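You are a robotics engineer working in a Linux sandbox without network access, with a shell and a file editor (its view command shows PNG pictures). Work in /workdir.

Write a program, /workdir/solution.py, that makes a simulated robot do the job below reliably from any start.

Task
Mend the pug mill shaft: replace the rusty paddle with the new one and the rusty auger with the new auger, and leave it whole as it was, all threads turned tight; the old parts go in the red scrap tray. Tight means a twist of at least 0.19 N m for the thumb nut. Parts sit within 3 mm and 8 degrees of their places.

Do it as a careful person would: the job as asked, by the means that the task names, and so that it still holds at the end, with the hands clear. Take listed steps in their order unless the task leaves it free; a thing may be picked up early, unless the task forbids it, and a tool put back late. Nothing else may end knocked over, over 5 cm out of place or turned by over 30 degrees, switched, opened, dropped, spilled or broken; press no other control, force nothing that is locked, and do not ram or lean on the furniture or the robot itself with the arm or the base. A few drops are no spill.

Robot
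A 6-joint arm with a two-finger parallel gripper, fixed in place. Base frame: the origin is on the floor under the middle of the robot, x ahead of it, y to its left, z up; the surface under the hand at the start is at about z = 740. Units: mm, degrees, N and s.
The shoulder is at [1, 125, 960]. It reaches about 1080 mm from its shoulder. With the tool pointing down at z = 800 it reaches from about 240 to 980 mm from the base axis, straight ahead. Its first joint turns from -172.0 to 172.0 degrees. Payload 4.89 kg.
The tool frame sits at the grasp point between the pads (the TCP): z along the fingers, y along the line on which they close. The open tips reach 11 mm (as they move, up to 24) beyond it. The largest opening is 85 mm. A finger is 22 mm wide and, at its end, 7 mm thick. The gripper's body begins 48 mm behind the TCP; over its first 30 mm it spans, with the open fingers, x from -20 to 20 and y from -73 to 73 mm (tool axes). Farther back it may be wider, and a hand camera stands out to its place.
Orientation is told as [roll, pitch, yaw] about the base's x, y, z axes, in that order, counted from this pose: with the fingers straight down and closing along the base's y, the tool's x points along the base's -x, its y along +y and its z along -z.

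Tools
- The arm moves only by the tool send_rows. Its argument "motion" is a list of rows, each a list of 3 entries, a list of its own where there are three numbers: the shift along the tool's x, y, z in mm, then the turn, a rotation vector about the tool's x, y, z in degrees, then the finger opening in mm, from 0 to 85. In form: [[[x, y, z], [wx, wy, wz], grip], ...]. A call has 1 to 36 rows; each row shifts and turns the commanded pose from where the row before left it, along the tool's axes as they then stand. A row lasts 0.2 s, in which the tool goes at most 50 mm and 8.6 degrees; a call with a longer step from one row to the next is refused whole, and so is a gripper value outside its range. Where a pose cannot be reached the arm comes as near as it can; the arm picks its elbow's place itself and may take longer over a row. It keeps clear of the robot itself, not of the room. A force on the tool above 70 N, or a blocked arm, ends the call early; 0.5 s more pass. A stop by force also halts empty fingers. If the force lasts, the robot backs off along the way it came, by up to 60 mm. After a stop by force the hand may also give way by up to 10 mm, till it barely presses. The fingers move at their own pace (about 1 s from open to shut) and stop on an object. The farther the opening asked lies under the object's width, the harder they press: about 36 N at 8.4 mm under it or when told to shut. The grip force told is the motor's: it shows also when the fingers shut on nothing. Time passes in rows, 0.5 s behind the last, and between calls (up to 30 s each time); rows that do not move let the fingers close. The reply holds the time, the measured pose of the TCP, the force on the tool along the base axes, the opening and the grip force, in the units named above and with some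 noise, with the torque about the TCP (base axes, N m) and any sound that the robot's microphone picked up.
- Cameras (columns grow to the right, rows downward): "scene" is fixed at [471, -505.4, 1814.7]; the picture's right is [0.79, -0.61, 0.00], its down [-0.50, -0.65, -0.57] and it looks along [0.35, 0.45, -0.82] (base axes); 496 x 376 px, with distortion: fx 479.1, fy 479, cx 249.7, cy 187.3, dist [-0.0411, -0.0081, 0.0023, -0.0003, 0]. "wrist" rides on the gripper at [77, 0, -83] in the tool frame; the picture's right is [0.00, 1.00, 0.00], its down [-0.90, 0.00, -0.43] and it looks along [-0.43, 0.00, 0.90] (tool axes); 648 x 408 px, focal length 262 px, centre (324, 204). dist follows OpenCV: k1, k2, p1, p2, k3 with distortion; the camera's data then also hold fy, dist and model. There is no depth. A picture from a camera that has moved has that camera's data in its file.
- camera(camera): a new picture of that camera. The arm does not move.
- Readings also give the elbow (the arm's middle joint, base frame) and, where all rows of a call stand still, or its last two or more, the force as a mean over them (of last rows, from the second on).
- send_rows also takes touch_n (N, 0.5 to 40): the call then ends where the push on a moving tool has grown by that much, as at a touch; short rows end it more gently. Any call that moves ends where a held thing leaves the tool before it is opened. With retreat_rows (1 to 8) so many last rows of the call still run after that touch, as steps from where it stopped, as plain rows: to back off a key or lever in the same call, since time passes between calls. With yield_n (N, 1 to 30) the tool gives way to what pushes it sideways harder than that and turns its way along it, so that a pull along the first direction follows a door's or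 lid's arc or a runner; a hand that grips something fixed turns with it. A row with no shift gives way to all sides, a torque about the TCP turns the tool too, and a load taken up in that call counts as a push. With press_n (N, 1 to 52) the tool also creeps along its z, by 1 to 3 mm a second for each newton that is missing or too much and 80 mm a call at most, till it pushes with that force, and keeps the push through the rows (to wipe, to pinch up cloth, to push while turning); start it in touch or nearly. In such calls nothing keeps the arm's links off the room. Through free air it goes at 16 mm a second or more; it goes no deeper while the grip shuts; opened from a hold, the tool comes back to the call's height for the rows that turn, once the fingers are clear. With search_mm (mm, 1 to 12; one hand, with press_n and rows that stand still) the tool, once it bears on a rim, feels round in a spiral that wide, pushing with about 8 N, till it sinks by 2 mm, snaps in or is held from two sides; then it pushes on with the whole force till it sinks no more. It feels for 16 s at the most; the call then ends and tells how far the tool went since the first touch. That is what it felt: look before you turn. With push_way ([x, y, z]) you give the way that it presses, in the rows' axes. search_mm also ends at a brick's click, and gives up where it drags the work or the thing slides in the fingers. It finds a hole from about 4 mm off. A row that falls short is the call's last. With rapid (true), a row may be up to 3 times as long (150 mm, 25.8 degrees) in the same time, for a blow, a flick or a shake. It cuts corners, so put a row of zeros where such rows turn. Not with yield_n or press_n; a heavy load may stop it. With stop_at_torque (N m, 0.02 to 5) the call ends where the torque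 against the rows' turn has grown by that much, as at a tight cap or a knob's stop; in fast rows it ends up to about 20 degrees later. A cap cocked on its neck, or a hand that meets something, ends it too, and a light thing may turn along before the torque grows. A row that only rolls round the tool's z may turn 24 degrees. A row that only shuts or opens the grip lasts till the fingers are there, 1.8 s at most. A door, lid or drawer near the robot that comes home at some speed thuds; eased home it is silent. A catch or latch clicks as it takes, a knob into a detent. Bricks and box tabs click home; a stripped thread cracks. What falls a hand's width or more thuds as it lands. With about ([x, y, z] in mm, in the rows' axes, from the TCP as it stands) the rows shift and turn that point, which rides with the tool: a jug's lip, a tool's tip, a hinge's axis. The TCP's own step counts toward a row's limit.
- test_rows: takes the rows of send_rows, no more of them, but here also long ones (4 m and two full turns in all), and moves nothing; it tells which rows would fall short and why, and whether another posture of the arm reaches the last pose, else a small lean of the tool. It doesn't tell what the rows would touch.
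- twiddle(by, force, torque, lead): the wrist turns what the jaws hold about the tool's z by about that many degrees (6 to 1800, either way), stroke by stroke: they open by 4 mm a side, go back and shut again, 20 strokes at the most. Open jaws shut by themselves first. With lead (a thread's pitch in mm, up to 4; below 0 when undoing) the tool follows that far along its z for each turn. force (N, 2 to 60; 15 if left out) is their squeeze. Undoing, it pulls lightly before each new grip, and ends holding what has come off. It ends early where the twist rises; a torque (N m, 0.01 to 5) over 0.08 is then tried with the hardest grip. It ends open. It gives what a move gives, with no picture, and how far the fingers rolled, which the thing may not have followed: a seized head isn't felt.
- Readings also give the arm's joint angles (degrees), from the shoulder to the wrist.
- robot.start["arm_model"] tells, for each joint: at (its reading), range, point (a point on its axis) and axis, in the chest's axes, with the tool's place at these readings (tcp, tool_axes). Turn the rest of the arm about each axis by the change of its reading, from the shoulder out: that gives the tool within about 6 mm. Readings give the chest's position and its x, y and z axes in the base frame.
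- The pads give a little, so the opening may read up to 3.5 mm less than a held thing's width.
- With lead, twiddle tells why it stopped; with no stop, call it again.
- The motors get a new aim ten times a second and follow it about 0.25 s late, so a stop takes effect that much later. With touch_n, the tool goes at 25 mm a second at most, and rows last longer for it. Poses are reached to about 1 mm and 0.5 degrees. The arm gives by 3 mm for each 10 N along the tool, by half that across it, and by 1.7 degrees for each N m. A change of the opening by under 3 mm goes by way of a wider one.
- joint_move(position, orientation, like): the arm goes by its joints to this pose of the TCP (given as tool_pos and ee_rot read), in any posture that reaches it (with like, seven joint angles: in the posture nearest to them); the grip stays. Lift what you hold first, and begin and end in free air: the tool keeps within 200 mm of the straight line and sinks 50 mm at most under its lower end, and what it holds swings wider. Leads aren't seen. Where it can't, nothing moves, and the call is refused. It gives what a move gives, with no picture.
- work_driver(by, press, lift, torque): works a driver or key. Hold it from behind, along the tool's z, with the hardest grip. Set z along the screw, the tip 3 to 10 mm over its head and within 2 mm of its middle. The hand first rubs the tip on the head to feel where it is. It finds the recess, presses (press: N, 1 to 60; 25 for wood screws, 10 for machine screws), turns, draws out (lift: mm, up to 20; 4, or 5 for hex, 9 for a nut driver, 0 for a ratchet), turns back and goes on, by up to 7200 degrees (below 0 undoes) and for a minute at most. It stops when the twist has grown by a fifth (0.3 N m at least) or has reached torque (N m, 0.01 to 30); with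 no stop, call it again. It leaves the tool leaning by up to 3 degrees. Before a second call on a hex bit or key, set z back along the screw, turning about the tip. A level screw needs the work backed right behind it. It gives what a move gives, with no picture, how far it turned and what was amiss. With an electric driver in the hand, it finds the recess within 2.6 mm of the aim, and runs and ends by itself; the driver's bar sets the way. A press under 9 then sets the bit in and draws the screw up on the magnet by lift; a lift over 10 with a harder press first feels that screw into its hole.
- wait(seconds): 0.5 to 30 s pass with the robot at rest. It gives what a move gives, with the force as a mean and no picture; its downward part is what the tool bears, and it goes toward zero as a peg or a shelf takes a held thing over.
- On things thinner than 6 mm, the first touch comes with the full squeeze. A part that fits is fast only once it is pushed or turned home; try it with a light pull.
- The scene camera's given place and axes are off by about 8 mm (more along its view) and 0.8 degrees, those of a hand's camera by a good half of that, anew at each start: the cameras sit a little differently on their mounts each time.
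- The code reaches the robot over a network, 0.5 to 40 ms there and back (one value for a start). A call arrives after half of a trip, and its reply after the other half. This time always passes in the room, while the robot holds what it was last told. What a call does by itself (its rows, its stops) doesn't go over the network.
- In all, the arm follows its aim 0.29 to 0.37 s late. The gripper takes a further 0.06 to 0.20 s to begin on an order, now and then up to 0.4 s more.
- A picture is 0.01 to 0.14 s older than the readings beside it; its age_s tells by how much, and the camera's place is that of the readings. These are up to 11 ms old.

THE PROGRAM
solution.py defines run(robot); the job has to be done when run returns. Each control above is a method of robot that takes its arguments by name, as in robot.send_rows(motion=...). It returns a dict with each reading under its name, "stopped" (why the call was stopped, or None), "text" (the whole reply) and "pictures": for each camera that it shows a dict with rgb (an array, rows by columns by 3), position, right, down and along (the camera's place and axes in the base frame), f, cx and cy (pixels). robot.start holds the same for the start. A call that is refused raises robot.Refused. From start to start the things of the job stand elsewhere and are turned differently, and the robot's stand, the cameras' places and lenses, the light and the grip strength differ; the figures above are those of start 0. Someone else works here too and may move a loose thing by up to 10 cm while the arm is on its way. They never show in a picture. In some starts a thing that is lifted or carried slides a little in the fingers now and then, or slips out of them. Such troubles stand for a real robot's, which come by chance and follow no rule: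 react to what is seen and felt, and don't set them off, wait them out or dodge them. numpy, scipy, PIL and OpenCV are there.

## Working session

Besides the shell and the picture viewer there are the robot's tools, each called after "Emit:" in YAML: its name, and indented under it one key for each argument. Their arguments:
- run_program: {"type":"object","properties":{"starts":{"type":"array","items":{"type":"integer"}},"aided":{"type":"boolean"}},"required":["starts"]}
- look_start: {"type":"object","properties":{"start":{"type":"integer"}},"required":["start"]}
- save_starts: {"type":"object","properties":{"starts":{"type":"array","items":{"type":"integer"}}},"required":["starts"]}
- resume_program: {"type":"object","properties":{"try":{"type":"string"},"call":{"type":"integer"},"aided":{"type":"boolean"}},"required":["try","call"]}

Start 0 reads:
t: 0.0
tool_pos: [361.8, 290.4, 1244.0]
ee_rot: [0.0, 0.0, 0.0]
contact_force: [0.9, 0.7, 0.0]
moment: [0.03, -0.01, 0.02]
width: 85.3
grasp_force: 0.1
joint angles: [25.2, -10.8, 0.0, 84.8, 73.9, 90.0, 25.2]
elbow: [-15.3, -26.8, 1379.2]
chest position: [-0.0, -0.2, 960.0]
chest axes: [[1.0, 0.0, 0.0], [0.0, 1.0, 0.0], [0.0, 0.0, 1.0]]
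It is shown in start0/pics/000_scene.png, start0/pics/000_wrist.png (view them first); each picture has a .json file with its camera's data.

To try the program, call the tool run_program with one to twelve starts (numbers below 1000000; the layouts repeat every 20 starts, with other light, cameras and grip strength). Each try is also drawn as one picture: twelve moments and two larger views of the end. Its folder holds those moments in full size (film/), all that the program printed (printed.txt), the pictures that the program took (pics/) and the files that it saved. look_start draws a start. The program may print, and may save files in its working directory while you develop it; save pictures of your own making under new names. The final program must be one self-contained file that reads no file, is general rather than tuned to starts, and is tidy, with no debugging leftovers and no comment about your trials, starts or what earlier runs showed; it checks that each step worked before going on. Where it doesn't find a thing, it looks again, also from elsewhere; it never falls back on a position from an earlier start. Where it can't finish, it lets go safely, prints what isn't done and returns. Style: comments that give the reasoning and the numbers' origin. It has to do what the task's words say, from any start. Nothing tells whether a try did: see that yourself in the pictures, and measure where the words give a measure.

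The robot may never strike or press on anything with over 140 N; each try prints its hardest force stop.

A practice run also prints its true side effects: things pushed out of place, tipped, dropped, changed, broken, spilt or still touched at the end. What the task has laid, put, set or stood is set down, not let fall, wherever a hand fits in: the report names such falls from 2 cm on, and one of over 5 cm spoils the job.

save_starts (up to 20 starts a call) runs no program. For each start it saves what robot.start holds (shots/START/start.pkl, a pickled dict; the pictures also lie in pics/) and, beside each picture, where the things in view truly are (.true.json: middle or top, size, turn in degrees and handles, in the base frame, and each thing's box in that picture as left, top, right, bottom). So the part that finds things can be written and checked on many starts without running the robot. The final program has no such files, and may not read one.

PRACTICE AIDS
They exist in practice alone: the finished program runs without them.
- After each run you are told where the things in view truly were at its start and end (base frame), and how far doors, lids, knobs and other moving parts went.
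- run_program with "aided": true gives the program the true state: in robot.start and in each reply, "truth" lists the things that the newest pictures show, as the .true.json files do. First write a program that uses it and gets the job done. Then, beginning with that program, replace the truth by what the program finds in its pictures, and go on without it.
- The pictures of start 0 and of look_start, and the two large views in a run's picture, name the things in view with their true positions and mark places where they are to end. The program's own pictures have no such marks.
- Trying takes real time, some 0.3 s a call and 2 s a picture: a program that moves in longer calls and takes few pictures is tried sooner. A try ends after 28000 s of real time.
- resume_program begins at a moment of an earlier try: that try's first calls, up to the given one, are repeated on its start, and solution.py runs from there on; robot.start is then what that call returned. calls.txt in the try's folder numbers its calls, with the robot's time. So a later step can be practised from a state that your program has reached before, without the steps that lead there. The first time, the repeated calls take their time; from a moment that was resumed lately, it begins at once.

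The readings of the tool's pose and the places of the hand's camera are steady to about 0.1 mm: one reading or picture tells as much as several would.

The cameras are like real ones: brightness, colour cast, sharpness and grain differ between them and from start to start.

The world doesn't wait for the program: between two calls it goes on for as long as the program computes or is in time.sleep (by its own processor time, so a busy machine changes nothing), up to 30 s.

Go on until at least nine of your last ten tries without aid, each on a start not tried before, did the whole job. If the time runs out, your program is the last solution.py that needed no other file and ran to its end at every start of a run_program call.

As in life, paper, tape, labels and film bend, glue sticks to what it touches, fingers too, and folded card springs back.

```bash
cd /workdir; ls -laR . | head -50; cat start0/pics/*.json; nproc; free -g
```

```text
.:
total 16
drwxr-xr-x  4 agent agent 4096 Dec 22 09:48 .
drwxr-xr-x 22 root  root  4096 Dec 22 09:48 ..
drwxr-xr-x  2 agent agent 4096 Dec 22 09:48 pics
drwxr-xr-x  3 agent agent 4096 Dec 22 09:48 start0

./pics:
total 8
drwxr-xr-x 2 agent agent 4096 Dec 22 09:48 .
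drwxr-xr-x 4 agent agent 4096 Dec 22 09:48 ..

./start0:
total 12
drwxr-xr-x 3 agent agent 4096 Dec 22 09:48 .
drwxr-xr-x 4 agent agent 4096 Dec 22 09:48 ..
drwxr-xr-x 2 agent agent 4096 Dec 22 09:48 pics

./start0/pics:
total 516
drwxr-xr-x 2 agent agent   4096 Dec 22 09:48 .
drwxr-xr-x 3 agent agent   4096 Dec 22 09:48 ..
-rw-r--r-- 1 agent agent    277 Jan  1  1970 000_scene.json
-rw-r--r-- 1 agent agent 228882 Jan  1  1970 000_scene.png
-rw-r--r-- 1 agent agent    192 Jan  1  1970 000_wrist.json
-rw-r--r-- 1 agent agent 282460 Jan  1  1970 000_wrist.png
{"position": [471.0, -505.4, 1814.7], "right": [0.7944, -0.6074, 0.0], "down": [-0.4981, -0.6514, -0.5723], "along": [0.3476, 0.4546, -0.8201], "f": 479.1, "cx": 249.7, "cy": 187.3, "fy": 479.0, "dist": [-0.0411, -0.0081, 0.0023, -0.0003, 0], "model": "radial", "age_s": 0.039}{"position": [284.8, 289.7, 1327.3], "right": [0.0002, 1.0, -0.0], "down": [0.9029, -0.0002, 0.4299], "along": [0.4299, -0.0001, -0.9029], "f": 262.4, "cx": 324.0, "cy": 204.0, "age_s": 0.025}2
               total        used        free      shared  buff/cache   available
Mem:               3           0           3           0           0           3
Swap:              0           0           0
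```

View /workdir/start0/pics/000_scene.png

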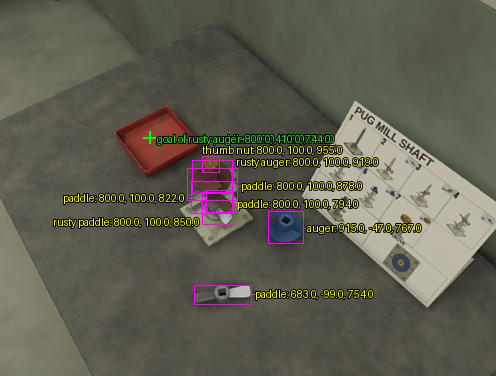

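View /workdir/start0/pics/000_wrist.png

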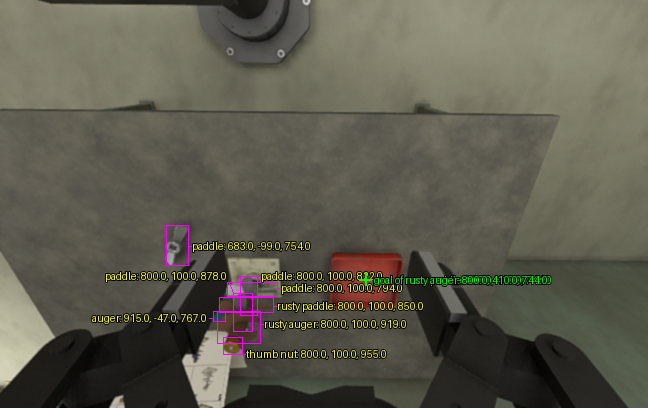

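Emit:
save_starts:
  starts: [0,1,2,3,4,5,6,7,8,9,10,11,12,13,14,15,16,17,18,19]

```text
shots/0: start.pkl, pics/000_scene.true.json, pics/000_wrist.true.json
shots/1: start.pkl, pics/000_scene.true.json, pics/000_wrist.true.json
shots/2: start.pkl, pics/000_scene.true.json, pics/000_wrist.true.json
shots/3: start.pkl, pics/000_scene.true.json, pics/000_wrist.true.json
shots/4: start.pkl, pics/000_scene.true.json, pics/000_wrist.true.json
shots/5: start.pkl, pics/000_scene.true.json, pics/000_wrist.true.json
shots/6: start.pkl, pics/000_scene.true.json, pics/000_wrist.true.json
shots/7: start.pkl, pics/000_scene.true.json, pics/000_wrist.true.json
shots/8: start.pkl, pics/000_scene.true.json, pics/000_wrist.true.json
shots/9: start.pkl, pics/000_scene.true.json, pics/000_wrist.true.json
shots/10: start.pkl, pics/000_scene.true.json, pics/000_wrist.true.json
shots/11: start.pkl, pics/000_scene.true.json, pics/000_wrist.true.json
shots/12: start.pkl, pics/000_scene.true.json, pics/000_wrist.true.json
shots/13: start.pkl, pics/000_scene.true.json, pics/000_wrist.true.json
shots/14: start.pkl, pics/000_scene.true.json, pics/000_wrist.true.json
shots/15: start.pkl, pics/000_scene.true.json, pics/000_wrist.true.json
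shots/16: start.pkl, pics/000_scene.true.json, pics/000_wrist.true.json
shots/17: start.pkl, pics/000_scene.true.json, pics/000_wrist.true.json
shots/18: start.pkl, pics/000_scene.true.json, pics/000_wrist.true.json
shots/19: start.pkl, pics/000_scene.true.json, pics/000_wrist.true.json
```

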